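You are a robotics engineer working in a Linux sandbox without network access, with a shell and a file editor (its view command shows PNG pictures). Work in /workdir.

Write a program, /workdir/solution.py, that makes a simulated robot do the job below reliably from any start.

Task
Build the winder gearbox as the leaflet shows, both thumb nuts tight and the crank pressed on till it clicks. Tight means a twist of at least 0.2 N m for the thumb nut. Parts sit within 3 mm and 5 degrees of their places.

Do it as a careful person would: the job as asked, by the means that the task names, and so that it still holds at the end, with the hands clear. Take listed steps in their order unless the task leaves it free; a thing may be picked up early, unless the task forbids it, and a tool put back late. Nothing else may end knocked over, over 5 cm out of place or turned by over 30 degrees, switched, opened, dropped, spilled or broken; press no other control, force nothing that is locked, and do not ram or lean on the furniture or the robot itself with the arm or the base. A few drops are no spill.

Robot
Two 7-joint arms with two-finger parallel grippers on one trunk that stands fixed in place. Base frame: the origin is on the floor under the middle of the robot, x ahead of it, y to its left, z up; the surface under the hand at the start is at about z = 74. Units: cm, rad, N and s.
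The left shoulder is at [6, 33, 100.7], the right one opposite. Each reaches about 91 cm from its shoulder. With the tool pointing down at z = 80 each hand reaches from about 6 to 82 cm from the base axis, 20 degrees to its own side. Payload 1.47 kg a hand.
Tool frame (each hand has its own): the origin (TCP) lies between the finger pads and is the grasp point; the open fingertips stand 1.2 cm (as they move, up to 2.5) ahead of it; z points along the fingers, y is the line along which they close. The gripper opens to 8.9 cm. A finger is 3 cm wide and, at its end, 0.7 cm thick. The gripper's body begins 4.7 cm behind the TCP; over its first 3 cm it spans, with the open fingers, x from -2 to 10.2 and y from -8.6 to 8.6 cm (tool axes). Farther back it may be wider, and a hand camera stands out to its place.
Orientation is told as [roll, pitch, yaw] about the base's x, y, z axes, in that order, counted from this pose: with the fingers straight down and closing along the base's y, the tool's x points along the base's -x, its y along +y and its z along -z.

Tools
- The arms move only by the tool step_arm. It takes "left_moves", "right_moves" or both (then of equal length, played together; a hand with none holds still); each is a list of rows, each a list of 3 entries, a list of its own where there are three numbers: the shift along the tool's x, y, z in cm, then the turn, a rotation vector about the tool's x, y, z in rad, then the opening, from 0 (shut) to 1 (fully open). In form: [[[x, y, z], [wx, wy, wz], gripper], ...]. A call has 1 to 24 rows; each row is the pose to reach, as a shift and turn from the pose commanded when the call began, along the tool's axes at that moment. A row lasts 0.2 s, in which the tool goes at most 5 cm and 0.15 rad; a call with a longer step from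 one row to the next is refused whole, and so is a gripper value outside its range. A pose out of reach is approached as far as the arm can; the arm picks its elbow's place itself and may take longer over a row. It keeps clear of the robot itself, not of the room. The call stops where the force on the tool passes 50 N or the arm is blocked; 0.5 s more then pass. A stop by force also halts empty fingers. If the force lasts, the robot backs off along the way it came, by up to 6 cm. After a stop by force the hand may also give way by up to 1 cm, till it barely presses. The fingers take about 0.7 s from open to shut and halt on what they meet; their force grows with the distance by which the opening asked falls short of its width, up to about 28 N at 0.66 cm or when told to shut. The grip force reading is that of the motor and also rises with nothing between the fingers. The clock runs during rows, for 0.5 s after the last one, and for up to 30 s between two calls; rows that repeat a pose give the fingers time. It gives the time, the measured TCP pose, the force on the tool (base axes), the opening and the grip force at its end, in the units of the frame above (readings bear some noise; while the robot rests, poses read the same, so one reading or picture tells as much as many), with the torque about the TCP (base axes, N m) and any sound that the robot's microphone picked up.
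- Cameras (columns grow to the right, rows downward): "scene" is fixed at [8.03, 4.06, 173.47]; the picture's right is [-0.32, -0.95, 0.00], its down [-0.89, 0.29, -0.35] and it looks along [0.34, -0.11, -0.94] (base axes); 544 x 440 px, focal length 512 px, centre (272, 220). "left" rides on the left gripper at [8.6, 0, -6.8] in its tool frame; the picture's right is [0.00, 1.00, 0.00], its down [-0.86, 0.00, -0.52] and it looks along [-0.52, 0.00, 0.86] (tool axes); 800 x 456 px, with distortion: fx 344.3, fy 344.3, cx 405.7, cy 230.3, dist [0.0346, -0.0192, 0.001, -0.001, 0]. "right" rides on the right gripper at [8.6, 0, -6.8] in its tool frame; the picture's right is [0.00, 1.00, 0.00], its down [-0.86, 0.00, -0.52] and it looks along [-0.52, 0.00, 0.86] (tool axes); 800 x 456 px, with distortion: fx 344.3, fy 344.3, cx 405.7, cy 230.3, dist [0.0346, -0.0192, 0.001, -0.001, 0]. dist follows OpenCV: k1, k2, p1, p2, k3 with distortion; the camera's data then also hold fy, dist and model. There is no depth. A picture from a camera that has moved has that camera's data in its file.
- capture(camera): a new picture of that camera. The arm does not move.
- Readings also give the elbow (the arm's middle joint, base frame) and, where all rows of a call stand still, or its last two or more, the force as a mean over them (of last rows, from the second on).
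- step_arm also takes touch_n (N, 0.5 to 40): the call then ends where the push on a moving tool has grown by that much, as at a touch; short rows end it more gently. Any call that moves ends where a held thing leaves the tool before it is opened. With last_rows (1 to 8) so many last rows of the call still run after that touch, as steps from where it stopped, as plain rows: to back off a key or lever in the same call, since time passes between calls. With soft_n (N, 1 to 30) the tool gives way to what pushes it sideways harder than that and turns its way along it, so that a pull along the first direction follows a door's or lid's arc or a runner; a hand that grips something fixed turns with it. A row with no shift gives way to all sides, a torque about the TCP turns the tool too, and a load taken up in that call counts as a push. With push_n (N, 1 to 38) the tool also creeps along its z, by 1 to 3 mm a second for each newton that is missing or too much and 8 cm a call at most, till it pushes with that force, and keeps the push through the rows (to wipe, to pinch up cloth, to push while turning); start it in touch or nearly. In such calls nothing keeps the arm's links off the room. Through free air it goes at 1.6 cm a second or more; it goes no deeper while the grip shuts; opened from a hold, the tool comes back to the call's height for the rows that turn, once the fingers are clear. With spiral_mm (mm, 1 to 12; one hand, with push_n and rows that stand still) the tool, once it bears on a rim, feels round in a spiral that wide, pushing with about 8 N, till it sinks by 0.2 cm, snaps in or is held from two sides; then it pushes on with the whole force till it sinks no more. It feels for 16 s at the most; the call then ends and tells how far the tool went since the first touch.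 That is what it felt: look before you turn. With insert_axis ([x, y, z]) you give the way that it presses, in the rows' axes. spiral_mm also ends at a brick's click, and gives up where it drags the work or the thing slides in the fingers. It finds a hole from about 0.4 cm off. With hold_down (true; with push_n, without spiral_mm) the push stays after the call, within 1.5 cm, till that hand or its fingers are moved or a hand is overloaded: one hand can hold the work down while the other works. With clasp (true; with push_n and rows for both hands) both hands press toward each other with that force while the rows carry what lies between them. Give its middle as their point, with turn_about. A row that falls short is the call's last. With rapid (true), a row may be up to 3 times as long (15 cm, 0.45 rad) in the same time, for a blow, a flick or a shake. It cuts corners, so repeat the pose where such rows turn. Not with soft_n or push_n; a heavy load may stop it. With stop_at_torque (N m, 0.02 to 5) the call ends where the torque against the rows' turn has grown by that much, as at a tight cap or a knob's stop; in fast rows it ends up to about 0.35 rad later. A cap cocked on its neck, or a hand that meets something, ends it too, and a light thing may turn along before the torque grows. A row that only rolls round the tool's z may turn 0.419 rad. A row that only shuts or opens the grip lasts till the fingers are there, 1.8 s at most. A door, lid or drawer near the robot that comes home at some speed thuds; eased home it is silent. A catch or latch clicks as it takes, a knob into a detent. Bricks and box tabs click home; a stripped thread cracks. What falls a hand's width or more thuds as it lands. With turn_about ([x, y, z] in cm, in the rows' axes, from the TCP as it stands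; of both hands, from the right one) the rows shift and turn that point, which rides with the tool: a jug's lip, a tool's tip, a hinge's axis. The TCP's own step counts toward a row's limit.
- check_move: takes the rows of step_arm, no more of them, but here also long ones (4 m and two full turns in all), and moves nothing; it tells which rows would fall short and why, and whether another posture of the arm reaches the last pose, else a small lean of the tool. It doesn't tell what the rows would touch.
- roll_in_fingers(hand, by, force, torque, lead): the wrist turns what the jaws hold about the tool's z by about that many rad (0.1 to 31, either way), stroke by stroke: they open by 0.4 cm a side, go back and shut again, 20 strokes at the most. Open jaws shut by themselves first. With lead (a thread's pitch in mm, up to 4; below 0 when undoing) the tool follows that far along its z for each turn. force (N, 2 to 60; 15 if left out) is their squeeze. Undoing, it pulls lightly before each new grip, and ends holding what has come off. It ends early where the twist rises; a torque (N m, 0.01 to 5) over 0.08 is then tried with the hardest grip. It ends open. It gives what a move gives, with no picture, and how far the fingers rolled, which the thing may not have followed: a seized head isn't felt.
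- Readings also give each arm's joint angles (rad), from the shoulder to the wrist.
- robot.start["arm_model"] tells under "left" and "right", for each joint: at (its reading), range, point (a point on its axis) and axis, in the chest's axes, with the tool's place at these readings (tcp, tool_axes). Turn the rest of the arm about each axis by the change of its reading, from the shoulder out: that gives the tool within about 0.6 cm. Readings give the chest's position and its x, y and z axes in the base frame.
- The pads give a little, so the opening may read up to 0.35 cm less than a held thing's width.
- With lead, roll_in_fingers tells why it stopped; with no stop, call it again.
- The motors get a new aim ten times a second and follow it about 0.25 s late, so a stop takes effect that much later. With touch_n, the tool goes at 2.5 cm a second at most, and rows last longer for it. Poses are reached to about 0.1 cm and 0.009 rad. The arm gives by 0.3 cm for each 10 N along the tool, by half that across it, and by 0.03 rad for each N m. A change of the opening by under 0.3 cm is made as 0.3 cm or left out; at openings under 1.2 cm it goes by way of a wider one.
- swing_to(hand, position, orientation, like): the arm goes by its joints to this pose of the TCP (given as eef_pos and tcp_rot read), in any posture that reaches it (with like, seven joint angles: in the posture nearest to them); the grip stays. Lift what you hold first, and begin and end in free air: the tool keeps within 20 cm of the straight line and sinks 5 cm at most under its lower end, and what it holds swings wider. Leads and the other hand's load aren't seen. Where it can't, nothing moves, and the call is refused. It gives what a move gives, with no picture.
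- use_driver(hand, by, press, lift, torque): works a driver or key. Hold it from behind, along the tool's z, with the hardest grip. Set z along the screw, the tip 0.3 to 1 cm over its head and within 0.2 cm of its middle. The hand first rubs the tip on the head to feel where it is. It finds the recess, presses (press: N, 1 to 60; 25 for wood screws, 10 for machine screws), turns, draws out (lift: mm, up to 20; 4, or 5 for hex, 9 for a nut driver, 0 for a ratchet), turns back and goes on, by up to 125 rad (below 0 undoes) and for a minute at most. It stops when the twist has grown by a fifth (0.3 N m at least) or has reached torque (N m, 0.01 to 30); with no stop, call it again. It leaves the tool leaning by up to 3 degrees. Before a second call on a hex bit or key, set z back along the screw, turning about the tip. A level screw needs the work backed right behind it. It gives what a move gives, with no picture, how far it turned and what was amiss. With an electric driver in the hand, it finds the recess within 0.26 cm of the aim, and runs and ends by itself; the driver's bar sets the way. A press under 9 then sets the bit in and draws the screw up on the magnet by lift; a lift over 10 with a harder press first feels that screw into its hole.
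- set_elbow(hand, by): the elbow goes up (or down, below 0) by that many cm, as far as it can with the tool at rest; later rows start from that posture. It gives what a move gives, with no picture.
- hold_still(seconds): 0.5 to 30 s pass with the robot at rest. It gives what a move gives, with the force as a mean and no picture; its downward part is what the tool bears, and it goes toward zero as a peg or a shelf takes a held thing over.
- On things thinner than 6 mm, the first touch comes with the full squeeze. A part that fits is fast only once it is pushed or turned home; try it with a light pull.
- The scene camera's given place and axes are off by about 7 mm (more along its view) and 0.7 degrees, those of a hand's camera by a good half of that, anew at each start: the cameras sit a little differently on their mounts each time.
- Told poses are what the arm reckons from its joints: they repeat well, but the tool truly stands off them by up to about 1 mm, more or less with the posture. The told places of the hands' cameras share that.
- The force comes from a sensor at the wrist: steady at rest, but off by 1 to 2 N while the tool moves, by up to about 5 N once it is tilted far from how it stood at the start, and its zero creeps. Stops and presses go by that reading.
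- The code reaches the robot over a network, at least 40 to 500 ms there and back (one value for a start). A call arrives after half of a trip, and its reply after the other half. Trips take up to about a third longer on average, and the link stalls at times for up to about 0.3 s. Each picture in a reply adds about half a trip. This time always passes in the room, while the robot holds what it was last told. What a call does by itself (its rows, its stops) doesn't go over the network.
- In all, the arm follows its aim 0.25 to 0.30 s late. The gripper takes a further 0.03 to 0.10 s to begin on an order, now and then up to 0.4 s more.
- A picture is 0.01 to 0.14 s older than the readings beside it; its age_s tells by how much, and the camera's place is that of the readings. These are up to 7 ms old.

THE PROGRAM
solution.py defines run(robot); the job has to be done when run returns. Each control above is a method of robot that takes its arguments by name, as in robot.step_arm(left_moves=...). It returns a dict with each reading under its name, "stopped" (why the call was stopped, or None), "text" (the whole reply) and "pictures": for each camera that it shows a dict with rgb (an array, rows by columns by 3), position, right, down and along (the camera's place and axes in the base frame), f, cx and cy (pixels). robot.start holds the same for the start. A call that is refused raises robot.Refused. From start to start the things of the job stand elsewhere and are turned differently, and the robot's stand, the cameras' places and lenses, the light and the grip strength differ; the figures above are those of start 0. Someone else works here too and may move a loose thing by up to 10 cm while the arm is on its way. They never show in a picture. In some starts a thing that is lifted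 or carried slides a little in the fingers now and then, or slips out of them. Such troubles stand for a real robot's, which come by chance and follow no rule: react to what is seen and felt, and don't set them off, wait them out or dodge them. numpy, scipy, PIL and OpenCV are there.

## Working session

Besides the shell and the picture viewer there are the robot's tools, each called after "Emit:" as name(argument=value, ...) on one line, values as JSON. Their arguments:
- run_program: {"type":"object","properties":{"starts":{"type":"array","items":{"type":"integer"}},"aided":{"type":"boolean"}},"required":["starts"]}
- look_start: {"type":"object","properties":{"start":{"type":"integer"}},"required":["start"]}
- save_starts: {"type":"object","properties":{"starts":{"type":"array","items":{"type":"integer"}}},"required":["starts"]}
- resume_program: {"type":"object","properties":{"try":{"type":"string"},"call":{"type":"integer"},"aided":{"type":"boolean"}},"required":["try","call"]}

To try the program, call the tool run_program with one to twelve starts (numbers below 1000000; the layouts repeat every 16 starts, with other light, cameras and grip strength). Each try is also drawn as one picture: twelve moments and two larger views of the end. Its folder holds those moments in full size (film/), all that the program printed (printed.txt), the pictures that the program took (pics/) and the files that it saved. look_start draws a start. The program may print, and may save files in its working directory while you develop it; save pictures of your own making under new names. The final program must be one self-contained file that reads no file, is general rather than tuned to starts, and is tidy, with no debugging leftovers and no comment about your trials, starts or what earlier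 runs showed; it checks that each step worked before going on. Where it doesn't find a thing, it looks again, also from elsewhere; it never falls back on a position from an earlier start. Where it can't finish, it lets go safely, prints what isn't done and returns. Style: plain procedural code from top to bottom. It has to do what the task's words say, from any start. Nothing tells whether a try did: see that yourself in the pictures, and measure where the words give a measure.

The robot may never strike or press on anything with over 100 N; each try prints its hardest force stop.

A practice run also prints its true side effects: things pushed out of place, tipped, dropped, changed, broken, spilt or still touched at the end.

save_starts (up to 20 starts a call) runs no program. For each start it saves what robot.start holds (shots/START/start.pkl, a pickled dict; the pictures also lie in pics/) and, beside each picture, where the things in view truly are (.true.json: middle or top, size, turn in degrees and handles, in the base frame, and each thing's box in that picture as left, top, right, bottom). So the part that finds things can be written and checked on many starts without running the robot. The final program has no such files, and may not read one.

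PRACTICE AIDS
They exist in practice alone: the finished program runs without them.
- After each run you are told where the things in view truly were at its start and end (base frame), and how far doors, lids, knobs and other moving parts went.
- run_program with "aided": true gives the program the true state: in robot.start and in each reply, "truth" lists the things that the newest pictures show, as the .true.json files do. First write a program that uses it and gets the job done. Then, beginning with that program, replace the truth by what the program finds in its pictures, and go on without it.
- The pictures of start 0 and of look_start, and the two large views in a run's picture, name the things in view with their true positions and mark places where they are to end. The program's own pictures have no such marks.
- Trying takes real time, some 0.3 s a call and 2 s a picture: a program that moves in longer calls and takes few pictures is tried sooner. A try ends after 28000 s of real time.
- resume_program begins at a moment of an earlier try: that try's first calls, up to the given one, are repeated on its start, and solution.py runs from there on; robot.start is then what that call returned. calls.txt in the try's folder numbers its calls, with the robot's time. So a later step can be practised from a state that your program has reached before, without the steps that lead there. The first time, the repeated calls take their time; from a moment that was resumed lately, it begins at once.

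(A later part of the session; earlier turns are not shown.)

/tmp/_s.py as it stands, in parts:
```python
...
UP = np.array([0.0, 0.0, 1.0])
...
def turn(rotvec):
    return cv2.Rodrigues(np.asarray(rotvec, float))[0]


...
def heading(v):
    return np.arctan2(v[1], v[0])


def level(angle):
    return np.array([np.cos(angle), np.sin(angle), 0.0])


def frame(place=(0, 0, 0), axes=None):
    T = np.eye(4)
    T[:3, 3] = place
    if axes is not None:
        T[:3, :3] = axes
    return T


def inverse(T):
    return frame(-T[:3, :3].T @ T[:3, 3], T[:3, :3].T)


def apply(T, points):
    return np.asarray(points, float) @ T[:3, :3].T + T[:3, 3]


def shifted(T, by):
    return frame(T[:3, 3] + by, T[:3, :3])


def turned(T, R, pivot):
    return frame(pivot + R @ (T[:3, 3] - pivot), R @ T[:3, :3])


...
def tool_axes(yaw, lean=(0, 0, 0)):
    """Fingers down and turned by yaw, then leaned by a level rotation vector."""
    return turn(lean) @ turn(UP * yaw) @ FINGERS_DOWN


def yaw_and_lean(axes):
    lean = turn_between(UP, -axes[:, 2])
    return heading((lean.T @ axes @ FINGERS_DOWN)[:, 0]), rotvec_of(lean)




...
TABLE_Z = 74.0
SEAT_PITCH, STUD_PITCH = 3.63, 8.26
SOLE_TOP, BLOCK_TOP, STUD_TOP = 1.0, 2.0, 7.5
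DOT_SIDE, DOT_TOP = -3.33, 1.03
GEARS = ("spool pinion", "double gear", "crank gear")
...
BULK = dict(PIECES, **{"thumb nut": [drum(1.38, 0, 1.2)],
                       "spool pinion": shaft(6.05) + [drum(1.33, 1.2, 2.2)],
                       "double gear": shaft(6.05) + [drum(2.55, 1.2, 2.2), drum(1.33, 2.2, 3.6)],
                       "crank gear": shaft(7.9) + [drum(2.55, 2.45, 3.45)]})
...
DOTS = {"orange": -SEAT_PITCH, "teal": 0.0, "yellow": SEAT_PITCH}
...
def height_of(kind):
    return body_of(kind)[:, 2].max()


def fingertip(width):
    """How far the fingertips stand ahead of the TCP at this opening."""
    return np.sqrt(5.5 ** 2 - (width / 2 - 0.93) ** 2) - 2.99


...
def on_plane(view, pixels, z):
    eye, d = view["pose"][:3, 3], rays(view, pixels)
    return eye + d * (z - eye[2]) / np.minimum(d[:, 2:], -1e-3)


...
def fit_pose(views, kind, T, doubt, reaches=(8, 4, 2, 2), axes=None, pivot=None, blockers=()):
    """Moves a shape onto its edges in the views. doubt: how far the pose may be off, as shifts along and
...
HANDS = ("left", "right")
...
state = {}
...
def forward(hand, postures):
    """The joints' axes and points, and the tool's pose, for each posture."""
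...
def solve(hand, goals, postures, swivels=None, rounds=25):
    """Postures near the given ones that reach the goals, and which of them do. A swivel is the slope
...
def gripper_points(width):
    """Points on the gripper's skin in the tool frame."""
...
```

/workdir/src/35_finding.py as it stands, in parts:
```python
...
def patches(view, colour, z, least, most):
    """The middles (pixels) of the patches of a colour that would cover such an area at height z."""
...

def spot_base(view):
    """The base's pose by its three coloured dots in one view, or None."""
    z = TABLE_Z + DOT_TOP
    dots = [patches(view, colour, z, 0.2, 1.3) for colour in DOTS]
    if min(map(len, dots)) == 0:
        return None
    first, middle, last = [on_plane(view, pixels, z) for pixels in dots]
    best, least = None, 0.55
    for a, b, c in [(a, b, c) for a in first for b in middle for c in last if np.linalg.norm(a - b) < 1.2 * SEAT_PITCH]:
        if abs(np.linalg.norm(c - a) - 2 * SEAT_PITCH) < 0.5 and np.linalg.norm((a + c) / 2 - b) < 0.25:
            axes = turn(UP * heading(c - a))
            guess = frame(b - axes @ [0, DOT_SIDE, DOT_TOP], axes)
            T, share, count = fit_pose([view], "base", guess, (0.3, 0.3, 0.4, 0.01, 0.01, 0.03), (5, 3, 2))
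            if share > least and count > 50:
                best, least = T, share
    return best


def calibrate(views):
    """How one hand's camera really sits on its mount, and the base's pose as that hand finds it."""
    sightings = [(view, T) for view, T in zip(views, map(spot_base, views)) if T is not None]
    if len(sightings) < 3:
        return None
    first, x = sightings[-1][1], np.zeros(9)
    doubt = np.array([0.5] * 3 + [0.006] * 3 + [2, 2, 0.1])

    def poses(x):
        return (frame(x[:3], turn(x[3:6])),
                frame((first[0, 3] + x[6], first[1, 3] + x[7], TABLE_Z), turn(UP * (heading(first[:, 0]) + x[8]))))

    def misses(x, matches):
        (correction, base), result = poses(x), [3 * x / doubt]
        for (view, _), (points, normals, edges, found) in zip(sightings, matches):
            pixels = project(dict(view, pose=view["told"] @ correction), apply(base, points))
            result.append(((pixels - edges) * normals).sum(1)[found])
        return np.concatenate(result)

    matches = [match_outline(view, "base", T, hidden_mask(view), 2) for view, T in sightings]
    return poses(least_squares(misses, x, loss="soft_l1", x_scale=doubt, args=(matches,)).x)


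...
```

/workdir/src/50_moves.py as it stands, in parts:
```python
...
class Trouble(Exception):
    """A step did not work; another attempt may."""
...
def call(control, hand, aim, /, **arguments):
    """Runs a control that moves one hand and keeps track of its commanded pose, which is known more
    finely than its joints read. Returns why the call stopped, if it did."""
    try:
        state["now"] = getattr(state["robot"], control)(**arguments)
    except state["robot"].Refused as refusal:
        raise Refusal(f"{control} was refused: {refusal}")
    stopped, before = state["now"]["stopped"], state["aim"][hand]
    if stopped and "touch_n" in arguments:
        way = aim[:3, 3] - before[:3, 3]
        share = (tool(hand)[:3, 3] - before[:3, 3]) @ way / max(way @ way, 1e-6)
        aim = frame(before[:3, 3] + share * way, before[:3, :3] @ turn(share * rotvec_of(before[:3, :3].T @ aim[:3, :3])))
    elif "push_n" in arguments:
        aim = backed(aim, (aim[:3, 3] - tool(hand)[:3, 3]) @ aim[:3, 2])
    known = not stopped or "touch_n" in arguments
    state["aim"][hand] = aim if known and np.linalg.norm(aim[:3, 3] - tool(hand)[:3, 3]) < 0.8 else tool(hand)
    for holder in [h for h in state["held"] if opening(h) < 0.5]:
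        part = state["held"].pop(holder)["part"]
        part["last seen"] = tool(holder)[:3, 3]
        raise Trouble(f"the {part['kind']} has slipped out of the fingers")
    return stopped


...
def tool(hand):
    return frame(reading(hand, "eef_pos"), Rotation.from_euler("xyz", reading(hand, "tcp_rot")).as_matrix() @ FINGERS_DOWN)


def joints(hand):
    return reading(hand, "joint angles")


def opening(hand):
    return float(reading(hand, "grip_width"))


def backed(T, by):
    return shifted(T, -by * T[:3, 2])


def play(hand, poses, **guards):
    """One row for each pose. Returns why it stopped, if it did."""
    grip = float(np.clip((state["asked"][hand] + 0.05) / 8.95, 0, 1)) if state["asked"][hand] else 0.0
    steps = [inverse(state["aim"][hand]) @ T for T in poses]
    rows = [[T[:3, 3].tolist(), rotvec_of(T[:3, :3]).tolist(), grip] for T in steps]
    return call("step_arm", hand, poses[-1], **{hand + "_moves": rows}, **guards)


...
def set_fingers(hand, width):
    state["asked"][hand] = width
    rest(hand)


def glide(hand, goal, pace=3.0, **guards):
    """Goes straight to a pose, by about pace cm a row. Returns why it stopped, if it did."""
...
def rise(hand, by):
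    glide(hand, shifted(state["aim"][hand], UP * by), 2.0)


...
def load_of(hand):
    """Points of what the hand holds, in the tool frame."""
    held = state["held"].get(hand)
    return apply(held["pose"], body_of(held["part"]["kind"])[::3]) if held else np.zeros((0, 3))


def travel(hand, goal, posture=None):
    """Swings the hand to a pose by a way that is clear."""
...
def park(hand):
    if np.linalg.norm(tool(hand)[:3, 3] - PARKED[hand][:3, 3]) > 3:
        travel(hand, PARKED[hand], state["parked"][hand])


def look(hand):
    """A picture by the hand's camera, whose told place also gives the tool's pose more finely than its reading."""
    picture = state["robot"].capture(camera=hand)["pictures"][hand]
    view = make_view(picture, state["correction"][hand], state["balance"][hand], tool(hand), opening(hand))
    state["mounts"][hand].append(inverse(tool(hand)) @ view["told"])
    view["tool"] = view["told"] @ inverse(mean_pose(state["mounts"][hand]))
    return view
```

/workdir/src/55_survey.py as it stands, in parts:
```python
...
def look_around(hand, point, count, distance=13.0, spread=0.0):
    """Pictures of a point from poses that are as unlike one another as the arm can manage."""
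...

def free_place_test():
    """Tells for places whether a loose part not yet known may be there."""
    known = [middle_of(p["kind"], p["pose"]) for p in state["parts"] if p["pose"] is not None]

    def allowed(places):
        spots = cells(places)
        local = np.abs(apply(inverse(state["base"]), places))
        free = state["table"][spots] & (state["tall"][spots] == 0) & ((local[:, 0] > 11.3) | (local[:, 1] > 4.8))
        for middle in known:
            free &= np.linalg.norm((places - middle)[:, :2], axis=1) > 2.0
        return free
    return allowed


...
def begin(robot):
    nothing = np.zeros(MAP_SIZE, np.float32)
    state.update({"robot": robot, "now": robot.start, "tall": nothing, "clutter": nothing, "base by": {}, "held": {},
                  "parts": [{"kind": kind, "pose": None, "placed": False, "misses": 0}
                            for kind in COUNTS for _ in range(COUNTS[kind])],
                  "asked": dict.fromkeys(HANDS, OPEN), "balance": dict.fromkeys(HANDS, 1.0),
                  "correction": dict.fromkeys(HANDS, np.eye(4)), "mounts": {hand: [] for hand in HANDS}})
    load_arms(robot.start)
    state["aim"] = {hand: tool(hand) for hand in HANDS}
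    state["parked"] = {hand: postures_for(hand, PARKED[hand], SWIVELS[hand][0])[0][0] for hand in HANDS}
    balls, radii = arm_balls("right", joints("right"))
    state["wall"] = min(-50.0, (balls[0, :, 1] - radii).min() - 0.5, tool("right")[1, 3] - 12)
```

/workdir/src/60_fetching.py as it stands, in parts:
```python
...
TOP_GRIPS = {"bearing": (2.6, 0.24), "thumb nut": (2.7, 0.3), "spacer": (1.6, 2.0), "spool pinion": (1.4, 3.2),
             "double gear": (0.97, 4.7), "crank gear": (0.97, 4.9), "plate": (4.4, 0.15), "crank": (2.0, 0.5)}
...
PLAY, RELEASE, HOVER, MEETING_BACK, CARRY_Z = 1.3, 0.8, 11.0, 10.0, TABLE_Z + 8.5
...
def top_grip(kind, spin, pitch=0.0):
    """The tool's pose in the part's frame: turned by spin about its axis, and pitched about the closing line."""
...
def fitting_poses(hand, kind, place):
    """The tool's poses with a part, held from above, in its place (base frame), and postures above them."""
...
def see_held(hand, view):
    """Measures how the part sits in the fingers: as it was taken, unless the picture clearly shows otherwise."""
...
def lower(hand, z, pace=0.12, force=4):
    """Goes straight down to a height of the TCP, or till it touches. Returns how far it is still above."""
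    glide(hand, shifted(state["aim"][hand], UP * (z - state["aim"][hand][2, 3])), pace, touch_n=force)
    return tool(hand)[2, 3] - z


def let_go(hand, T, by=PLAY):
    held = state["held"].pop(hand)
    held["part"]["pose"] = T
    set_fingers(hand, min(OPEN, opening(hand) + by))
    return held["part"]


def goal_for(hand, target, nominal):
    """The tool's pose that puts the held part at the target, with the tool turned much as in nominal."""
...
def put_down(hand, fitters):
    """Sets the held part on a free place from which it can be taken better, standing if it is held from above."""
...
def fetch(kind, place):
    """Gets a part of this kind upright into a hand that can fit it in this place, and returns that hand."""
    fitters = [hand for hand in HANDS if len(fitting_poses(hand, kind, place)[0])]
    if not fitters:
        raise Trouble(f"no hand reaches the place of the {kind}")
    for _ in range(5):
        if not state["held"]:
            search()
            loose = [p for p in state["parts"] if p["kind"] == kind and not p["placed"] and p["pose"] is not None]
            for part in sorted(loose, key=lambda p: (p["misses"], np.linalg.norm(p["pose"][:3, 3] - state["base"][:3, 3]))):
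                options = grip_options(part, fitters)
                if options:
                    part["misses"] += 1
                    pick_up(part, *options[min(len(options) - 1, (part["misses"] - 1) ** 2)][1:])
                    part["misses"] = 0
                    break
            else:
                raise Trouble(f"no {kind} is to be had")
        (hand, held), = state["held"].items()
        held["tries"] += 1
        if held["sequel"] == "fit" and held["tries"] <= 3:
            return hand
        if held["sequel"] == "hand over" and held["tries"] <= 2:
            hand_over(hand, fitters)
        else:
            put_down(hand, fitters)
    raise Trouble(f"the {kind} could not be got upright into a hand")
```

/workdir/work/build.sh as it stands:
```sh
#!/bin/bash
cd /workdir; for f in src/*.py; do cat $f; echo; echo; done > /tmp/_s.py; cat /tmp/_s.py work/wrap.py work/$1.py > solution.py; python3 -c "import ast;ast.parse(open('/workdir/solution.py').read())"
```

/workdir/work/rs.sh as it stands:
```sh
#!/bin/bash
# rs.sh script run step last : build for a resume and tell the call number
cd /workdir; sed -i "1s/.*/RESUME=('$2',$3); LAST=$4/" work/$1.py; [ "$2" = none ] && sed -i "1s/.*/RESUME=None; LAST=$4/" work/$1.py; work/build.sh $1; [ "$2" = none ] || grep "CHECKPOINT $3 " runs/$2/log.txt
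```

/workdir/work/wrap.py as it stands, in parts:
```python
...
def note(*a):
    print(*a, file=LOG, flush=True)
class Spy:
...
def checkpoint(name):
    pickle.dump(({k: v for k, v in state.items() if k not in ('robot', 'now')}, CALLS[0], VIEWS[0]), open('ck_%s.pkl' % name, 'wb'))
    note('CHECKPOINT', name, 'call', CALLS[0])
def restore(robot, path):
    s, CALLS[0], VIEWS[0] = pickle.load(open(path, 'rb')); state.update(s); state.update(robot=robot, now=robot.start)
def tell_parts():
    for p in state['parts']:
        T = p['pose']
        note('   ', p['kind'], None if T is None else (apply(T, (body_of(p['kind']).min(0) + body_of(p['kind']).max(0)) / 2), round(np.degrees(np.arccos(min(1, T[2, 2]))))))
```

View /workdir/runs/021_start0/film.png

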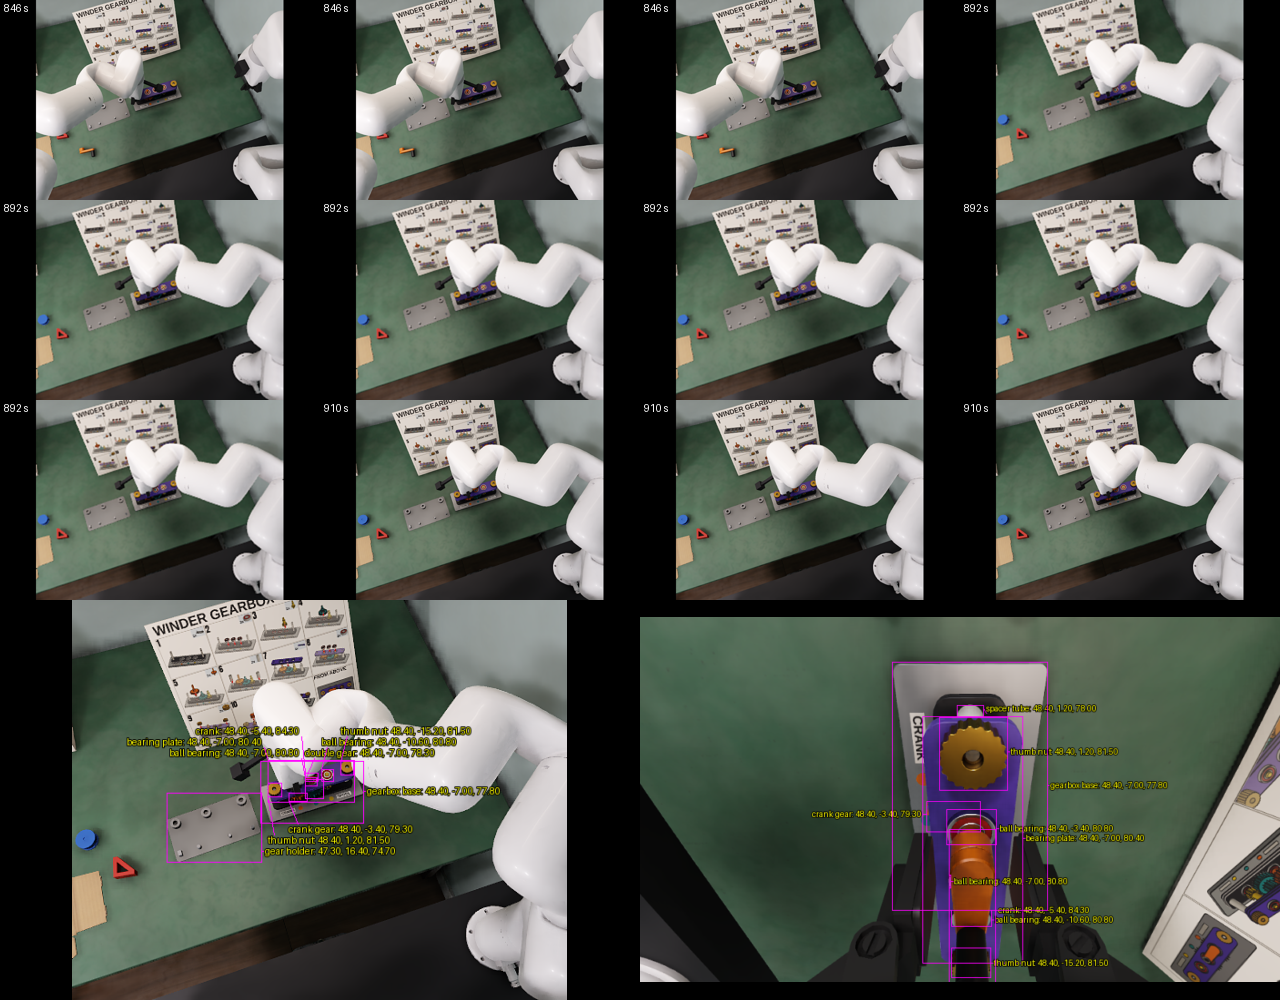

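```bash
cd /workdir; cat > src/70_fitting.py <<'E'
# ---------------------------------------------------------------------------------------------
# Fitting the parts
# ---------------------------------------------------------------------------------------------

SHAFTS = (SEAT_PITCH, 0.0, -SEAT_PITCH)
SHAFT_TOPS = (7.45, 7.45, 9.3)
# The leaflet's steps: the part, its place (along the base and up), and the height at which it first meets others.
STEPS = ([("bearing", x, 1.5, BLOCK_TOP) for x in SHAFTS] + [(gear, x, 1.4, 2.6) for gear, x in zip(GEARS, SHAFTS)]
         + [("spacer", side * STUD_PITCH, BLOCK_TOP, STUD_TOP) for side in (1, -1)] + [("plate", 0.0, 6.0, STUD_TOP)]
         + [("bearing", x, 6.4, top) for x, top in zip(SHAFTS, SHAFT_TOPS)]
         + [("thumb nut", side * STUD_PITCH, 6.9, STUD_TOP) for side in (1, -1)] + [("crank", -SEAT_PITCH, 8.0, 9.3)])
ABOVE_ALL = 10.4
NUT_TORQUE, NUT_LEAD = 0.3, 1.25


def move_base(change):
    state["base"] = change @ state["base"]
    for hand in HANDS:
        state["base by"][hand] = change @ state["base by"][hand]
    for part in state["parts"]:
        if part["placed"]:
            part["pose"] = change @ part["pose"]


def base_in_view(hand, view, guess):
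    """Fits the base from a guess at its pose and notes where it stands. Tells whether it was found."""
    old = state["base by"][hand]
    blockers = [(guess @ inverse(old) @ p["pose"], BULK[p["kind"]]) for p in state["parts"] if p["placed"]]
    if hand in state["held"]:
        blockers.append((view["tool"] @ state["held"][hand]["pose"], BULK[state["held"][hand]["part"]["kind"]]))
    T, share, count = fit_pose([view], "base", guess, (0.2, 0.2, 0, 0, 0, 0.01), (10, 5, 2, 2), blockers=blockers)
    if share > 0.55 and count > 40:
        move_base(T @ inverse(old))
    return share > 0.55 and count > 40


def see_base(hand, view):
    """Measures the base's pose anew; it stands loose and may have slid."""
    if base_in_view(hand, view, state["base by"][hand]):
        return
    for distance in (18, 24):
        for view in look_around(hand, apply(state["base"], [0, DOT_SIDE, BLOCK_TOP]), 2, distance, 6.0):
            if any(base_in_view(hand, view, guess) for guess in base_guesses(view)):
                raise Trouble("the base had to be looked for")
    raise Trouble("the base is not to be seen")


def bring_over(hand, place, entry):
    """Carries the held part to just above the height at which it enters, lined up by a picture.
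    Returns the tool's pose with the part in its place."""
    kind = state["held"][hand]["part"]["kind"]
    goals, postures = fitting_poses(hand, kind, place)
    cameras = (inverse(state["base"]) @ goals @ [8.6, 0, 0, 1])[:, 0]
    k = np.argmin(np.abs(cameras) + 0.1 * np.abs(postures - joints(hand)).max(1))
    aside = -state["base"][:3, 1] * (6.5 if kind == "plate" else 3.0)
    high = shifted(goal_for(hand, state["base by"][hand] @ frame(place), goals[k]), UP * (ABOVE_ALL - place[2]) + aside)
    travel(hand, high, solve(hand, high, postures[k], forward(hand, postures[k])[0][:, 3, 2])[0][0])
    view = look(hand)
    see_held(hand, view)
    see_base(hand, view)
    goal = goal_for(hand, state["base by"][hand] @ frame(place), goals[k])
    glide(hand, shifted(goal, UP * (ABOVE_ALL - place[2])))
    lower(hand, goal[2, 3] + entry - place[2] + 0.35, 0.45)
    return goal


def held_axis(hand):
    return apply(state["aim"][hand], state["held"][hand]["pose"][:3, 3] if hand in state["held"] else np.zeros(3))


def wiggle(hand, radius, twist, force):
    """Presses down lightly while the hand goes twice round a small circle and twists to and fro."""
    start, axis = state["aim"][hand], held_axis(hand)
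    sizes = np.minimum(np.minimum(np.arange(1, 25) / 4, np.arange(23, -1, -1) / 2), 1)
    play(hand, [shifted(turned(start, turn(UP * twist * size * np.sin(0.4 * k)), axis), radius * size * level(0.62 * k))
                for k, size in enumerate(sizes)], push_n=force)


def work_in(hand, z, slack, twist):
    """Lowers the held part till the TCP is within slack of height z, and works it in where it meets a rim."""
    for radius, force in ((0.14, 3), (0.24, 3), (0.34, 4), (0.15, 6), (None, 7)):
        if lower(hand, z, force=force) < slack:
            return
        if radius:
            wiggle(hand, radius, twist, force + 0.5)
            if tool(hand)[2, 3] - z < slack:
                return
    raise Trouble(f"the {state['held'][hand]['part']['kind']} does not go in")


def leave_in_place(hand, place):
    part = let_go(hand, state["base"] @ frame(place))
    part["placed"] = True
    return part


def touch_top(hand, x, top, width):
    """Sets the fingertips, so far apart, on a fitted part. Returns the TCP's height for the part in its place."""
    rise(hand, max(0.0, TABLE_Z + top + 1.2 + fingertip(width) - state["aim"][hand][2, 3]))
    if width != state["asked"][hand]:
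        set_fingers(hand, width)
    axes = tool_axes(yaw_and_lean(state["aim"][hand][:3, :3])[0])
    goal = frame(apply(state["base by"][hand], (x, 0, top + fingertip(width))), axes)
    glide(hand, frame(np.append(goal[:2, 3], state["aim"][hand][2, 3]), axes))
    lower(hand, goal[2, 3] + 0.7, 0.45)
    lower(hand, goal[2, 3] - 0.45, force=3)
    return goal[2, 3]


def feel_top(hand, x, top, width, force=0):
    """Feels a fitted part, pressing it home if it stands high. Returns how much higher it is than it should be."""
    z = touch_top(hand, x, top, width)
    for radius in (0.15, 0.3, 0.45):
        if force and tool(hand)[2, 3] - z > 0.12:
            wiggle(hand, radius, 0, force)
    return tool(hand)[2, 3] - z


def confirm(part, off):
    """A part that is not at its height counts as loose again."""
    if not -0.3 < off < 0.2:
        part.update(placed=False, pose=shifted(part["pose"], UP * max(off, 0)))
        raise Trouble(f"the {part['kind']} is {off:.1f} cm off its height")


def seat_bearing(hand, goal, place):
    work_in(hand, goal[2, 3] + 0.3, 0.3, 0)
    part = leave_in_place(hand, place)
    confirm(part, feel_top(hand, place[0], place[2] + 0.8, 1.45, 5))


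def seat_gear(hand, goal, place):
    work_in(hand, goal[2, 3] - 0.3, 0.5, 0.15)
    part = leave_in_place(hand, place)
    confirm(part, feel_top(hand, place[0], place[2] + height_of(part["kind"]), 0))


def seat_spacer(hand, goal, place):
    work_in(hand, goal[2, 3] - 0.3, 0.55, 0)
    leave_in_place(hand, place)


def seat_plate(hand, goal, place):
    work_in(hand, goal[2, 3] - 0.3, 0.5, 0.012)
    part = leave_in_place(hand, place)
    for x in (5.95, -5.95):
        rise(hand, TABLE_Z + ABOVE_ALL + 2.5 - state["aim"][hand][2, 3])
        confirm(part, feel_top(hand, x, place[2] + 0.9, 0, 5))


def roll(hand, by):
    """Turns the nut between the fingers, stroke by stroke. Tells whether the twist reached the torque."""
    call("roll_in_fingers", hand, state["aim"][hand], hand=hand, by=by, force=15, torque=NUT_TORQUE, lead=NUT_LEAD * np.sign(by))
    state["aim"][hand], state["asked"][hand] = tool(hand), opening(hand)
    return "rose to the torque" in state["now"]["text"]


def screw_on(hand, goal, place):
    """Starts the held nut on its stud, runs it down and tightens it."""
    if lower(hand, goal[2, 3], 0.06, 2.5) < 0.2:
        raise Trouble("the thumb nut has missed its stud")
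    wiggle(hand, 0.1, 0, 3)
    start, axis = state["aim"][hand], held_axis(hand)
    play(hand, [turned(start, turn(-UP * 0.108 * k), axis) for k in range(1, 25)], push_n=4)
    part = leave_in_place(hand, place)
    width, off = TOP_GRIPS["thumb nut"][0], tool(hand)[2, 3] - goal[2, 3]
    for _ in range(3):
        grip = state["base by"][hand] @ frame(place + UP * (off + 0.2)) @ top_grip("thumb nut", 0)
        glide(hand, frame(np.append(grip[:2, 3], state["aim"][hand][2, 3]), state["aim"][hand][:3, :3]))
        lower(hand, grip[2, 3], 0.3)
        tight = roll(hand, 31) or roll(hand, 31)
        off = feel_top(hand, place[0], place[2] + 1.2, 1.2)
        if tight and abs(off) < 0.2:
            return
        if not -0.3 < off < 0.7:
            break
        rise(hand, 0.5)
        set_fingers(hand, width + PLAY)
    confirm(part, off if abs(off) > 0.3 else 0.3)


def press_on(hand, goal, place):
    """Slides the held crank onto its shaft and presses it till it clicks, at need with the fingertips."""
    work_in(hand, goal[2, 3] + 0.1, 0.35, 0)
    state["heard"] = ""
    lower(hand, goal[2, 3] - 0.8, 0.08, 24)
    rise(hand, max(0.0, tool(hand)[2, 3] - state["aim"][hand][2, 3]))
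    part = leave_in_place(hand, place)
    z = touch_top(hand, place[0], place[2] + 1.98, 0)
    for force in (28, 38):
        if not clicked() and tool(hand)[2, 3] - z < 0.6:
            lower(hand, z - 1.5, 0.08, force)
            z = touch_top(hand, place[0], place[2] + 1.98, 0)
    if not clicked():
        confirm(part, max(tool(hand)[2, 3] - z, 0.2))


def clicked():
    return "snap" in state["heard"] or "click" in state["heard"]


FITTINGS = {"bearing": seat_bearing, "spacer": seat_spacer, "plate": seat_plate, "thumb nut": screw_on, "crank": press_on}


# ---------------------------------------------------------------------------------------------
# The job
# ---------------------------------------------------------------------------------------------

def draw_back():
    """Takes each hand that is low up and out of whatever it is in."""
    for hand in HANDS:
        for _ in range(2):
            try:
                if hand not in state["held"] and tool(hand)[2, 3] < TABLE_Z + ABOVE_ALL and tool(hand)[2, 2] > -0.98:
                    glide(hand, backed(state["aim"][hand], 6), 1.0)
                lowest = apply(state["aim"][hand], np.vstack([gripper_points(opening(hand)), load_of(hand)]))[:, 2].min()
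                if lowest < TABLE_Z + ABOVE_ALL - 0.3:
                    rise(hand, TABLE_Z + ABOVE_ALL - lowest)
                break
            except Trouble as trouble:
                print(f"While drawing back: {trouble}.")


def attempt(action, times):
    """Runs an action till it works; after the last failure its trouble is passed on."""
    for left in reversed(range(times)):
        try:
            return action()
        except Trouble as trouble:
            print(f"Trouble: {trouble}.")
            if left == 0:
                raise
        finally:
            draw_back()


def install(kind, x, z, entry):
    place = np.array([x, 0.0, z])
    hand = fetch(kind, place)
    FITTINGS.get(kind, seat_gear)(hand, bring_over(hand, place, entry), place)


def withdraw(hand):
    if hand in state["held"]:
        put_down(hand, [])
    park(hand)


def run(robot):
    begin(robot)
    left = list(STEPS)
    try:
        attempt(survey, 3)
        while left:
            attempt(lambda: install(*left[0]), 12)
            left.pop(0)
    except Trouble:
        print("Not fitted: " + ", ".join(step[0] for step in left) + ".")
    else:
        print("The gearbox is built: both thumb nuts are tight and the crank has clicked.")
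    for hand in HANDS:
        try:
            attempt(lambda: withdraw(hand), 3)
        except Trouble:
            print(f"The {hand} hand could not be cleared.")
E
python3 - <<'E'
p='/workdir/src/35_finding.py'; s=open(p).read()
old=s[s.index("def spot_base(view):"):s.index("def calibrate(views):")]
new='''def base_guesses(view):
    """Poses of the base that would explain three coloured dots in a row."""
    z = TABLE_Z + DOT_TOP
    dots = [patches(view, colour, z, 0.2, 1.3) for colour in DOTS]
    if min(map(len, dots)) == 0:
        return []
    first, middle, last = [on_plane(view, pixels, z) for pixels in dots]
    rows = [(a, b, c) for a in first for b in middle if np.linalg.norm(a - b) < 1.2 * SEAT_PITCH for c in last
            if abs(np.linalg.norm(c - a) - 2 * SEAT_PITCH) < 0.5 and np.linalg.norm((a + c) / 2 - b) < 0.25]
    return [frame(b, turn(UP * heading(c - a))) @ frame((0, -DOT_SIDE, -DOT_TOP)) for a, b, c in rows]


def spot_base(view):
    """The bare base's pose in one view, or None."""
    best, least = None, 0.55
    for guess in base_guesses(view):
        T, share, count = fit_pose([view], "base", guess, (0.3, 0.3, 0.4, 0.01, 0.01, 0.03), (5, 3, 2))
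        if share > least and count > 50:
            best, least = T, share
    return best


'''
s=s.replace(old,new); open(p,'w').write(s)
p='/workdir/src/50_moves.py'; s=open(p).read()
s=s.replace('''    stopped, before = state["now"]["stopped"], state["aim"][hand]
''','''    stopped, before = state["now"]["stopped"], state["aim"][hand]
    state["heard"] += "".join(line for line in state["now"]["text"].splitlines() if line.startswith("heard"))
''')
open(p,'w').write(s)
p='/workdir/src/55_survey.py'; s=open(p).read()
s=s.replace('''"base by": {}, "held": {},''','''"base by": {}, "held": {}, "heard": "",''')
open(p,'w').write(s)
p='/workdir/src/60_fetching.py'; s=open(p).read()
s=s.replace('''            for part in sorted(loose, key=''','''            loose = [p for p in loose if on_base(p["pose"][:3, 3])] or loose
            for part in sorted(loose, key=''')
open(p,'w').write(s)
p='/workdir/src/55_survey.py'; s=open(p).read()
s=s.replace('''def free_place_test():''','''def on_base(places):
    return (np.abs(apply(inverse(state["base"]), places))[..., :2] < [11.3, 4.8]).all(-1)


def free_place_test():''')
s=s.replace('''        local = np.abs(apply(inverse(state["base"]), places))
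        free = state["table"][spots] & (state["tall"][spots] == 0) & ((local[:, 0] > 11.3) | (local[:, 1] > 4.8))
''','''        free = state["table"][spots] & (state["tall"][spots] == 0) & ~on_base(places)
''')
open(p,'w').write(s)
E
cat > work/e9.py <<'E'
RESUME=None; LAST=15
_run, _install, _begin, _survey, ALL = run, install, begin, survey, list(STEPS)
SEEN=set()
def install(*step):
    k=ALL.index(step)
    if k not in SEEN: SEEN.add(k); checkpoint(str(k))
    return _install(*step)
def survey():
    if not RESUME: _survey(); tell_parts()
def begin(robot):
    if RESUME: restore(robot,'/workdir/runs/%s/ck_%d.pkl'%RESUME); state.setdefault('heard','')
    else: _begin(robot)
_print=print
def print(*a,**k):
    if k: return _print(*a,**k)
    note('>>',*a)
    if not a[0].startswith('Trouble'): _print(*a)
def run(robot):
    STEPS[:]=ALL[RESUME[1] if RESUME else 0:LAST]
    try: _run(Spy(robot)); checkpoint('end'); note('CPU',_time.process_time())
    except Exception: note(traceback.format_exc()); _print('CRASH')
E
work/rs.sh e9 none 0 15
```

```text
(no output)
```

Emit:
run_program(starts=[1,2,3,4,5,6])

```text
start 1: the program ran to its end; ended at 912 s after 488 calls; force stops 0; side effects: none; picture: runs/022_start1/film.png
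truly, at the start (base frame, cm): crank gear middle [65.0, 17.5, 77.9], turned -100.0 degrees; double gear middle [62.1, 9.5, 77.4], turned -85.0 degrees; spool pinion middle [74.2, 16.7, 77.0], turned -128.0 degrees; ball bearing middle [45.7, -18.0, 74.4], turned 39.0 degrees; ball bearing middle [70.8, -26.0, 74.4], turned -157.0 degrees; ball bearing middle [52.4, -37.7, 74.4], turned 42.0 degrees; ball bearing middle [48.4, -30.1, 74.4], turned 154.0 degrees; ball bearing middle [50.0, -23.7, 74.4], turned 113.0 degrees; ball bearing middle [44.3, -38.8, 74.4], turned 11.0 degrees; bearing plate middle [47.7, 10.0, 74.4], turned -91.0 degrees; spacer tube middle [37.2, -11.2, 76.0], turned 61.0 degrees; spacer tube middle [67.5, -2.8, 76.0], turned -121.0 degrees; thumb nut middle [38.3, -20.3, 74.6], turned -43.0 degrees; thumb nut middle [62.4, -47.0, 74.6], turned -131.0 degrees; crank middle [46.8, -6.4, 74.9], turned -98.0 degrees; gear holder middle [58.2, 16.9, 74.7], turned -85.0 degrees
truly, at the end (base frame, cm): crank gear middle [58.5, -8.4, 79.2], turned 27.0 degrees; double gear middle [58.6, -12.0, 78.3], turned -77.0 degrees; spool pinion middle [58.5, -15.6, 78.3], turned -64.0 degrees; ball bearing middle [58.5, -15.6, 75.9], turned 23.0 degrees; ball bearing middle [58.5, -8.4, 75.9], turned 15.0 degrees; ball bearing middle [52.4, -37.7, 74.4], turned 42.0 degrees; ball bearing middle [48.4, -30.1, 74.4], turned 154.0 degrees; ball bearing middle [44.3, -38.8, 74.4], turned 11.0 degrees; bearing plate middle [41.1, 24.0, 74.4], turned 180.0 degrees; spacer tube middle [58.5, -3.8, 78.0], turned -59.0 degrees; spacer tube middle [58.5, -20.2, 78.0], turned 28.0 degrees; thumb nut middle [38.3, -20.3, 74.6], turned -43.0 degrees; thumb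 nut middle [62.4, -47.0, 74.6], turned -131.0 degrees; crank middle [40.3, -8.3, 74.9], turned -43.0 degrees; brown mailer right front ear middle [40.6, 46.8, 74.1], turned to -0.0 degrees (shut 90.0, open 0.0); brown mailer right inner wall middle [49.5, 39.8, 74.1], turned to 0.0 degrees (shut 90.0, open 0.0)
truly, parts that move: brown mailer right front ear turns from 90 (shut) to 0 (open) degrees: -0 at the start, -0 to -0 on the way, -0 at the end; brown mailer right inner wall turns from 90 (shut) to 0 (open) degrees: 0 at the start, 0 to 0 on the way, 0 at the end; brown mailer right lid wing turns from 90 (shut) to 0 (open) degrees: 0 at the start, 0 to 0 on the way, 0 at the end; brown mailer right wall top turns from 90 (shut) to 0 (open) degrees: 0 at the start, 0 to 0 on the way, 0 at the end
Not fitted: plate, bearing, bearing, bearing, thumb nut, thumb nut, crank.

start 2: the program ran to its end; ended at 856 s after 463 calls; force stops 0; side effects: none; picture: runs/022_start2/film.png
truly, at the start (base frame, cm): crank gear middle [67.2, -0.9, 77.9], turned 98.0 degrees; double gear middle [39.1, -11.7, 77.0], turned -70.0 degrees; spool pinion middle [77.5, 14.6, 77.0], turned 176.0 degrees; ball bearing middle [71.8, -43.0, 74.4], turned 95.0 degrees; ball bearing middle [59.4, -53.5, 74.4], turned -38.0 degrees; ball bearing middle [56.8, -43.2, 74.4], turned 177.0 degrees; ball bearing middle [47.9, -54.1, 74.4], turned 16.0 degrees; ball bearing middle [46.7, -42.1, 74.4], turned -46.0 degrees; ball bearing middle [66.7, -23.2, 74.4], turned -157.0 degrees; bearing plate middle [48.7, 3.4, 74.4], turned -90.0 degrees; spacer tube middle [67.8, -17.2, 76.0], turned -149.0 degrees; spacer tube middle [69.3, 14.0, 76.0], turned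 -86.0 degrees; thumb nut middle [38.2, -22.5, 74.6], turned 168.0 degrees; thumb nut middle [55.4, -35.6, 74.6], turned -93.0 degrees; crank middle [40.8, -2.2, 74.9], turned 53.0 degrees; gear holder middle [59.3, 7.9, 74.7], turned -90.0 degrees
truly, at the end (base frame, cm): crank gear middle [58.4, -13.4, 79.2], turned 75.0 degrees; double gear middle [58.5, -17.1, 78.3], turned -90.0 degrees; spool pinion middle [58.5, -20.7, 78.3], turned -149.0 degrees; ball bearing middle [71.8, -43.0, 74.4], turned 95.0 degrees; ball bearing middle [59.4, -53.5, 74.4], turned -38.0 degrees; ball bearing middle [47.9, -54.1, 74.4], turned 16.0 degrees; ball bearing middle [58.4, -13.4, 75.9], turned 165.0 degrees; ball bearing middle [58.5, -20.7, 75.9], turned 137.0 degrees; bearing plate middle [40.9, 18.1, 74.4], turned -60.0 degrees; spacer tube middle [58.5, -25.2, 78.0], turned 16.0 degrees; spacer tube middle [58.5, -8.8, 78.0], turned 108.0 degrees; thumb nut middle [38.2, -22.5, 74.6], turned 168.0 degrees; thumb nut middle [55.4, -35.6, 74.6], turned -93.0 degrees; crank middle [40.8, -2.2, 74.9], turned 53.0 degrees; brown mailer right front ear middle [40.6, 41.8, 74.1], turned to -0.0 degrees (shut 90.0, open 0.0); brown mailer front wall middle [40.5, 54.0, 74.1], turned to 0.0 degrees (shut 90.0, open 0.0)
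truly, parts that move: brown mailer right front ear turns from 90 (shut) to 0 (open) degrees: -0 at the start, -0 to -0 on the way, -0 at the end; brown mailer front wall turns from 90 (shut) to 0 (open) degrees: 0 at the start, 0 to 0 on the way, 0 at the end
Not fitted: plate, bearing, bearing, bearing, thumb nut, thumb nut, crank.

start 3: the program ran to its end; ended at 1155 s after 560 calls; force stops 0; side effects: none; picture: runs/022_start3/film.png
truly, at the start (base frame, cm): crank gear middle [55.7, 22.0, 78.2], turned 23.0 degrees; double gear middle [47.2, -10.1, 77.0], turned -170.0 degrees; spool pinion middle [44.7, 23.0, 77.0], turned -168.0 degrees; ball bearing middle [50.3, -23.6, 74.4], turned -36.0 degrees; ball bearing middle [63.0, -21.4, 74.4], turned 175.0 degrees; ball bearing middle [55.4, -34.5, 74.4], turned 64.0 degrees; ball bearing middle [43.7, -22.4, 74.4], turned -2.0 degrees; ball bearing middle [73.8, -34.3, 74.4], turned -84.0 degrees; ball bearing middle [60.8, -32.8, 74.4], turned 64.0 degrees; bearing plate middle [44.4, 9.3, 74.4], turned -78.0 degrees; spacer tube middle [72.7, 20.9, 76.0], turned -50.0 degrees; spacer tube middle [59.3, 34.1, 76.0], turned 82.0 degrees; thumb nut middle [71.6, -5.7, 74.6], turned 51.0 degrees; thumb nut middle [45.8, -33.3, 74.6], turned -127.0 degrees; crank middle [45.9, 30.6, 74.9], turned -92.0 degrees; gear holder middle [60.2, 15.8, 74.7], turned -88.0 degrees
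truly, at the end (base frame, cm): crank gear middle [58.5, -3.5, 79.3], turned -140.0 degrees; double gear middle [58.5, -7.1, 78.3], turned 163.0 degrees; spool pinion middle [58.4, -10.7, 78.4], turned -154.0 degrees; ball bearing middle [58.4, -10.7, 75.9], turned 172.0 degrees; ball bearing middle [58.5, -7.1, 80.8], turned 74.0 degrees; ball bearing middle [58.5, -3.5, 75.9], turned 172.0 degrees; ball bearing middle [58.5, -3.5, 80.8], turned 105.0 degrees; ball bearing middle [58.4, -10.8, 80.8], turned -104.0 degrees; bearing plate middle [58.5, -7.1, 80.4], turned -90.0 degrees; spacer tube middle [58.4, -15.3, 78.0], turned 100.0 degrees; spacer tube middle [58.5, 1.1, 78.0], turned -98.0 degrees; thumb nut middle [58.4, -15.3, 81.5], turned -173.0 degrees; thumb nut middle [58.5, 1.1, 81.5], turned 132.0 degrees; crank middle [58.4, -5.6, 84.3], turned -91.0 degrees; red bracket middle [54.0, 36.2, 75.0], turned -98.0 degrees; blue pulley middle [62.5, 43.2, 75.0], turned -90.0 degrees
truly, parts that move: brown mailer right front ear turns from 90 (shut) to 0 (open) degrees: -0 at the start, -0 to -0 on the way, -0 at the end; brown mailer right inner wall turns from 90 (shut) to 0 (open) degrees: 0 at the start, 0 to 0 on the way, 0 at the end
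The gearbox is built: both thumb nuts are tight and the crank has clicked.

start 4: the program ran to its end; ended at 717 s after 477 calls; force stops 0; side effects: none; picture: runs/022_start4/film.png
truly, at the start (base frame, cm): crank gear middle [62.0, 14.7, 76.1], turned 140.0 degrees; double gear middle [73.6, 12.2, 77.0], turned -76.0 degrees; spool pinion middle [66.9, 7.3, 77.0], turned 89.0 degrees; ball bearing middle [65.5, -13.0, 74.4], turned 169.0 degrees; ball bearing middle [34.4, -27.8, 74.4], turned -41.0 degrees; ball bearing middle [36.6, -12.7, 74.4], turned 129.0 degrees; ball bearing middle [58.6, -41.0, 74.4], turned 175.0 degrees; ball bearing middle [61.9, -33.0, 74.4], turned -70.0 degrees; ball bearing middle [41.4, -31.7, 74.4], turned -123.0 degrees; bearing plate middle [36.5, 6.7, 74.4], turned -100.0 degrees; spacer tube middle [45.2, -12.1, 76.0], turned 37.0 degrees; spacer tube middle [61.6, -22.0, 76.0], turned -55.0 degrees; thumb nut middle [38.6, -49.8, 74.6], turned -175.0 degrees; thumb nut middle [49.8, -37.0, 74.6], turned 139.0 degrees; crank middle [68.5, -1.7, 74.9], turned -79.0 degrees; gear holder middle [49.9, 9.3, 74.7], turned -84.0 degrees
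truly, at the end (base frame, cm): crank gear middle [53.5, -13.4, 79.2], turned -67.0 degrees; double gear middle [53.4, -17.0, 78.3], turned -22.0 degrees; spool pinion middle [53.4, -20.6, 78.3], turned -104.0 degrees; ball bearing middle [53.5, -20.6, 75.9], turned 126.0 degrees; ball bearing middle [34.4, -27.8, 74.4], turned -41.0 degrees; ball bearing middle [58.6, -41.0, 74.4], turned 175.0 degrees; ball bearing middle [53.5, -13.4, 75.9], turned -76.0 degrees; ball bearing middle [41.4, -31.7, 74.4], turned -123.0 degrees; bearing plate middle [41.0, -20.9, 74.4], turned -60.0 degrees; spacer tube middle [53.5, -8.8, 78.0], turned -143.0 degrees; spacer tube middle [53.5, -25.2, 78.0], turned 50.0 degrees; thumb nut middle [38.6, -49.8, 74.6], turned -175.0 degrees; thumb nut middle [49.8, -37.0, 74.6], turned 139.0 degrees; crank middle [68.5, -1.7, 74.9], turned -79.0 degrees; brown mailer right front ear middle [35.6, 41.8, 74.1], turned to -0.0 degrees (shut 90.0, open 0.0); brown mailer right outer wall middle [44.5, 41.3, 74.1], turned to 0.0 degrees (shut 90.0, open 0.0)
truly, parts that move: brown mailer right front ear turns from 90 (shut) to 0 (open) degrees: -0 at the start, -0 to -0 on the way, -0 at the end; brown mailer right outer wall turns from 90 (shut) to 0 (open) degrees: 0 at the start, 0 to 0 on the way, 0 at the end; brown mailer right wall top turns from 90 (shut) to 0 (open) degrees: 0 at the start, 0 to 0 on the way, 0 at the end; brown mailer right inner wall turns from 90 (shut) to 0 (open) degrees: 0 at the start, 0 to 0 on the way, 0 at the end
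Not fitted: plate, bearing, bearing, bearing, thumb nut, thumb nut, crank.

start 5: the program ran to its end; ended at 541 s after 326 calls; force stops 0; side effects: none; picture: runs/022_start5/film.png
truly, at the start (base frame, cm): crank gear middle [34.6, 20.6, 77.9], turned -79.0 degrees; double gear middle [58.7, 6.6, 76.8], turned -150.0 degrees; spool pinion middle [35.9, 12.4, 77.0], turned 145.0 degrees; ball bearing middle [62.1, -25.2, 74.4], turned 37.0 degrees; ball bearing middle [51.8, -37.5, 74.4], turned 50.0 degrees; ball bearing middle [49.7, -24.2, 74.4], turned 71.0 degrees; ball bearing middle [41.3, -24.4, 74.4], turned 99.0 degrees; ball bearing middle [37.0, -16.6, 74.4], turned -90.0 degrees; ball bearing middle [44.8, -33.3, 74.4], turned -71.0 degrees; bearing plate middle [32.3, -4.2, 74.4], turned -119.0 degrees; spacer tube middle [55.0, 35.9, 76.0], turned -6.0 degrees; spacer tube middle [56.8, 31.6, 76.0], turned 164.0 degrees; thumb nut middle [62.2, -18.1, 74.6], turned -109.0 degrees; thumb nut middle [41.2, -39.6, 74.6], turned -153.0 degrees; crank middle [49.3, 11.5, 75.2], turned 17.0 degrees; gearbox base middle [48.5, -7.0, 77.8], turned -90.0 degrees
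truly, at the end (base frame, cm): crank gear middle [48.6, -3.3, 79.2], turned 135.0 degrees; double gear middle [48.6, -7.0, 78.3], turned -149.0 degrees; spool pinion middle [48.5, -10.6, 78.3], turned 171.0 degrees; ball bearing middle [51.8, -37.5, 74.4], turned 50.0 degrees; ball bearing middle [49.7, -24.2, 74.4], turned 71.0 degrees; ball bearing middle [48.5, -10.6, 75.9], turned -34.0 degrees; ball bearing middle [44.8, -33.3, 74.4], turned -71.0 degrees; bearing plate middle [45.3, 13.2, 75.8], turned -104.0 degrees; spacer tube middle [48.5, 1.2, 78.0], turned 174.0 degrees; spacer tube middle [48.5, -15.2, 78.0], turned -16.0 degrees; thumb nut middle [62.2, -18.1, 74.6], turned -109.0 degrees; thumb nut middle [41.2, -39.6, 74.6], turned -153.0 degrees; crank middle [49.0, 11.5, 75.5], turned 17.0 degrees; brown mailer right inner wall middle [39.5, 44.8, 74.1], turned to 0.0 degrees (shut 90.0, open 0.0); red bracket middle [44.0, 36.2, 75.0], turned -98.0 degrees; brown mailer right wall top middle [39.5, 48.0, 74.1], turned to 0.0 degrees (shut 90.0, open 0.0)
truly, parts that move: brown mailer right inner wall turns from 90 (shut) to 0 (open) degrees: 0 at the start, 0 to 0 on the way, 0 at the end; brown mailer right wall top turns from 90 (shut) to 0 (open) degrees: 0 at the start, 0 to 0 on the way, 0 at the end; brown mailer right front ear turns from 90 (shut) to 0 (open) degrees: -0 at the start, -0 to -0 on the way, -0 at the end; brown mailer right outer wall turns from 90 (shut) to 0 (open) degrees: 0 at the start, 0 to 0 on the way, 0 at the end
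Not fitted: plate, bearing, bearing, bearing, thumb nut, thumb nut, crank.

start 6: the program ran to its end; ended at 957 s after 546 calls; force stops 0; side effects: none; picture: runs/022_start6/film.png
truly, at the start (base frame, cm): crank gear middle [66.5, 11.5, 78.2], turned -142.0 degrees; double gear middle [54.3, 21.6, 77.0], turned -13.0 degrees; spool pinion middle [88.9, 18.1, 77.0], turned -157.0 degrees; ball bearing middle [64.9, -34.5, 74.4], turned -46.0 degrees; ball bearing middle [58.1, -36.4, 74.4], turned 11.0 degrees; ball bearing middle [76.7, -39.7, 74.4], turned -104.0 degrees; ball bearing middle [58.1, 2.2, 74.4], turned -178.0 degrees; ball bearing middle [79.8, -5.3, 74.4], turned 157.0 degrees; ball bearing middle [79.8, -24.0, 74.4], turned 28.0 degrees; bearing plate middle [51.8, -13.1, 74.4], turned 125.0 degrees; spacer tube middle [52.3, 1.4, 76.0], turned -48.0 degrees; spacer tube middle [66.6, 30.9, 76.0], turned -179.0 degrees; thumb nut middle [61.9, -26.6, 74.6], turned -167.0 degrees; thumb nut middle [79.4, -15.9, 74.6], turned -9.0 degrees; crank middle [54.8, 12.2, 74.9], turned 147.0 degrees; gearbox base middle [68.5, -7.0, 77.8], turned -90.0 degrees
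truly, at the end (base frame, cm): crank gear middle [68.6, -3.3, 79.2], turned 150.0 degrees; double gear middle [68.5, -6.9, 78.3], turned -66.0 degrees; spool pinion middle [68.5, -10.6, 78.3], turned -18.0 degrees; ball bearing middle [64.9, -34.5, 74.4], turned -46.0 degrees; ball bearing middle [58.1, -36.4, 74.4], turned 11.0 degrees; ball bearing middle [68.5, -10.6, 75.9], turned 163.0 degrees; ball bearing middle [68.5, -3.4, 75.9], turned 145.0 degrees; bearing plate middle [48.2, 6.2, 74.4], turned 120.0 degrees; spacer tube middle [68.5, -15.2, 78.0], turned 101.0 degrees; spacer tube middle [68.5, 1.3, 78.0], turned 1.0 degrees; thumb nut middle [61.9, -26.6, 74.6], turned -167.0 degrees; thumb nut middle [79.4, -15.9, 74.6], turned -9.0 degrees; crank middle [54.8, 12.2, 74.9], turned 147.0 degrees; red bracket middle [64.0, 36.2, 75.0], turned -98.0 degrees
truly, parts that move: brown mailer right inner wall turns from 90 (shut) to 0 (open) degrees: 0 at the start, 0 to 0 on the way, 0 at the end; brown mailer right front ear turns from 90 (shut) to 0 (open) degrees: -0 at the start, -0 to -0 on the way, -0 at the end
Not fitted: plate, bearing, bearing, bearing, thumb nut, thumb nut, crank.
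```

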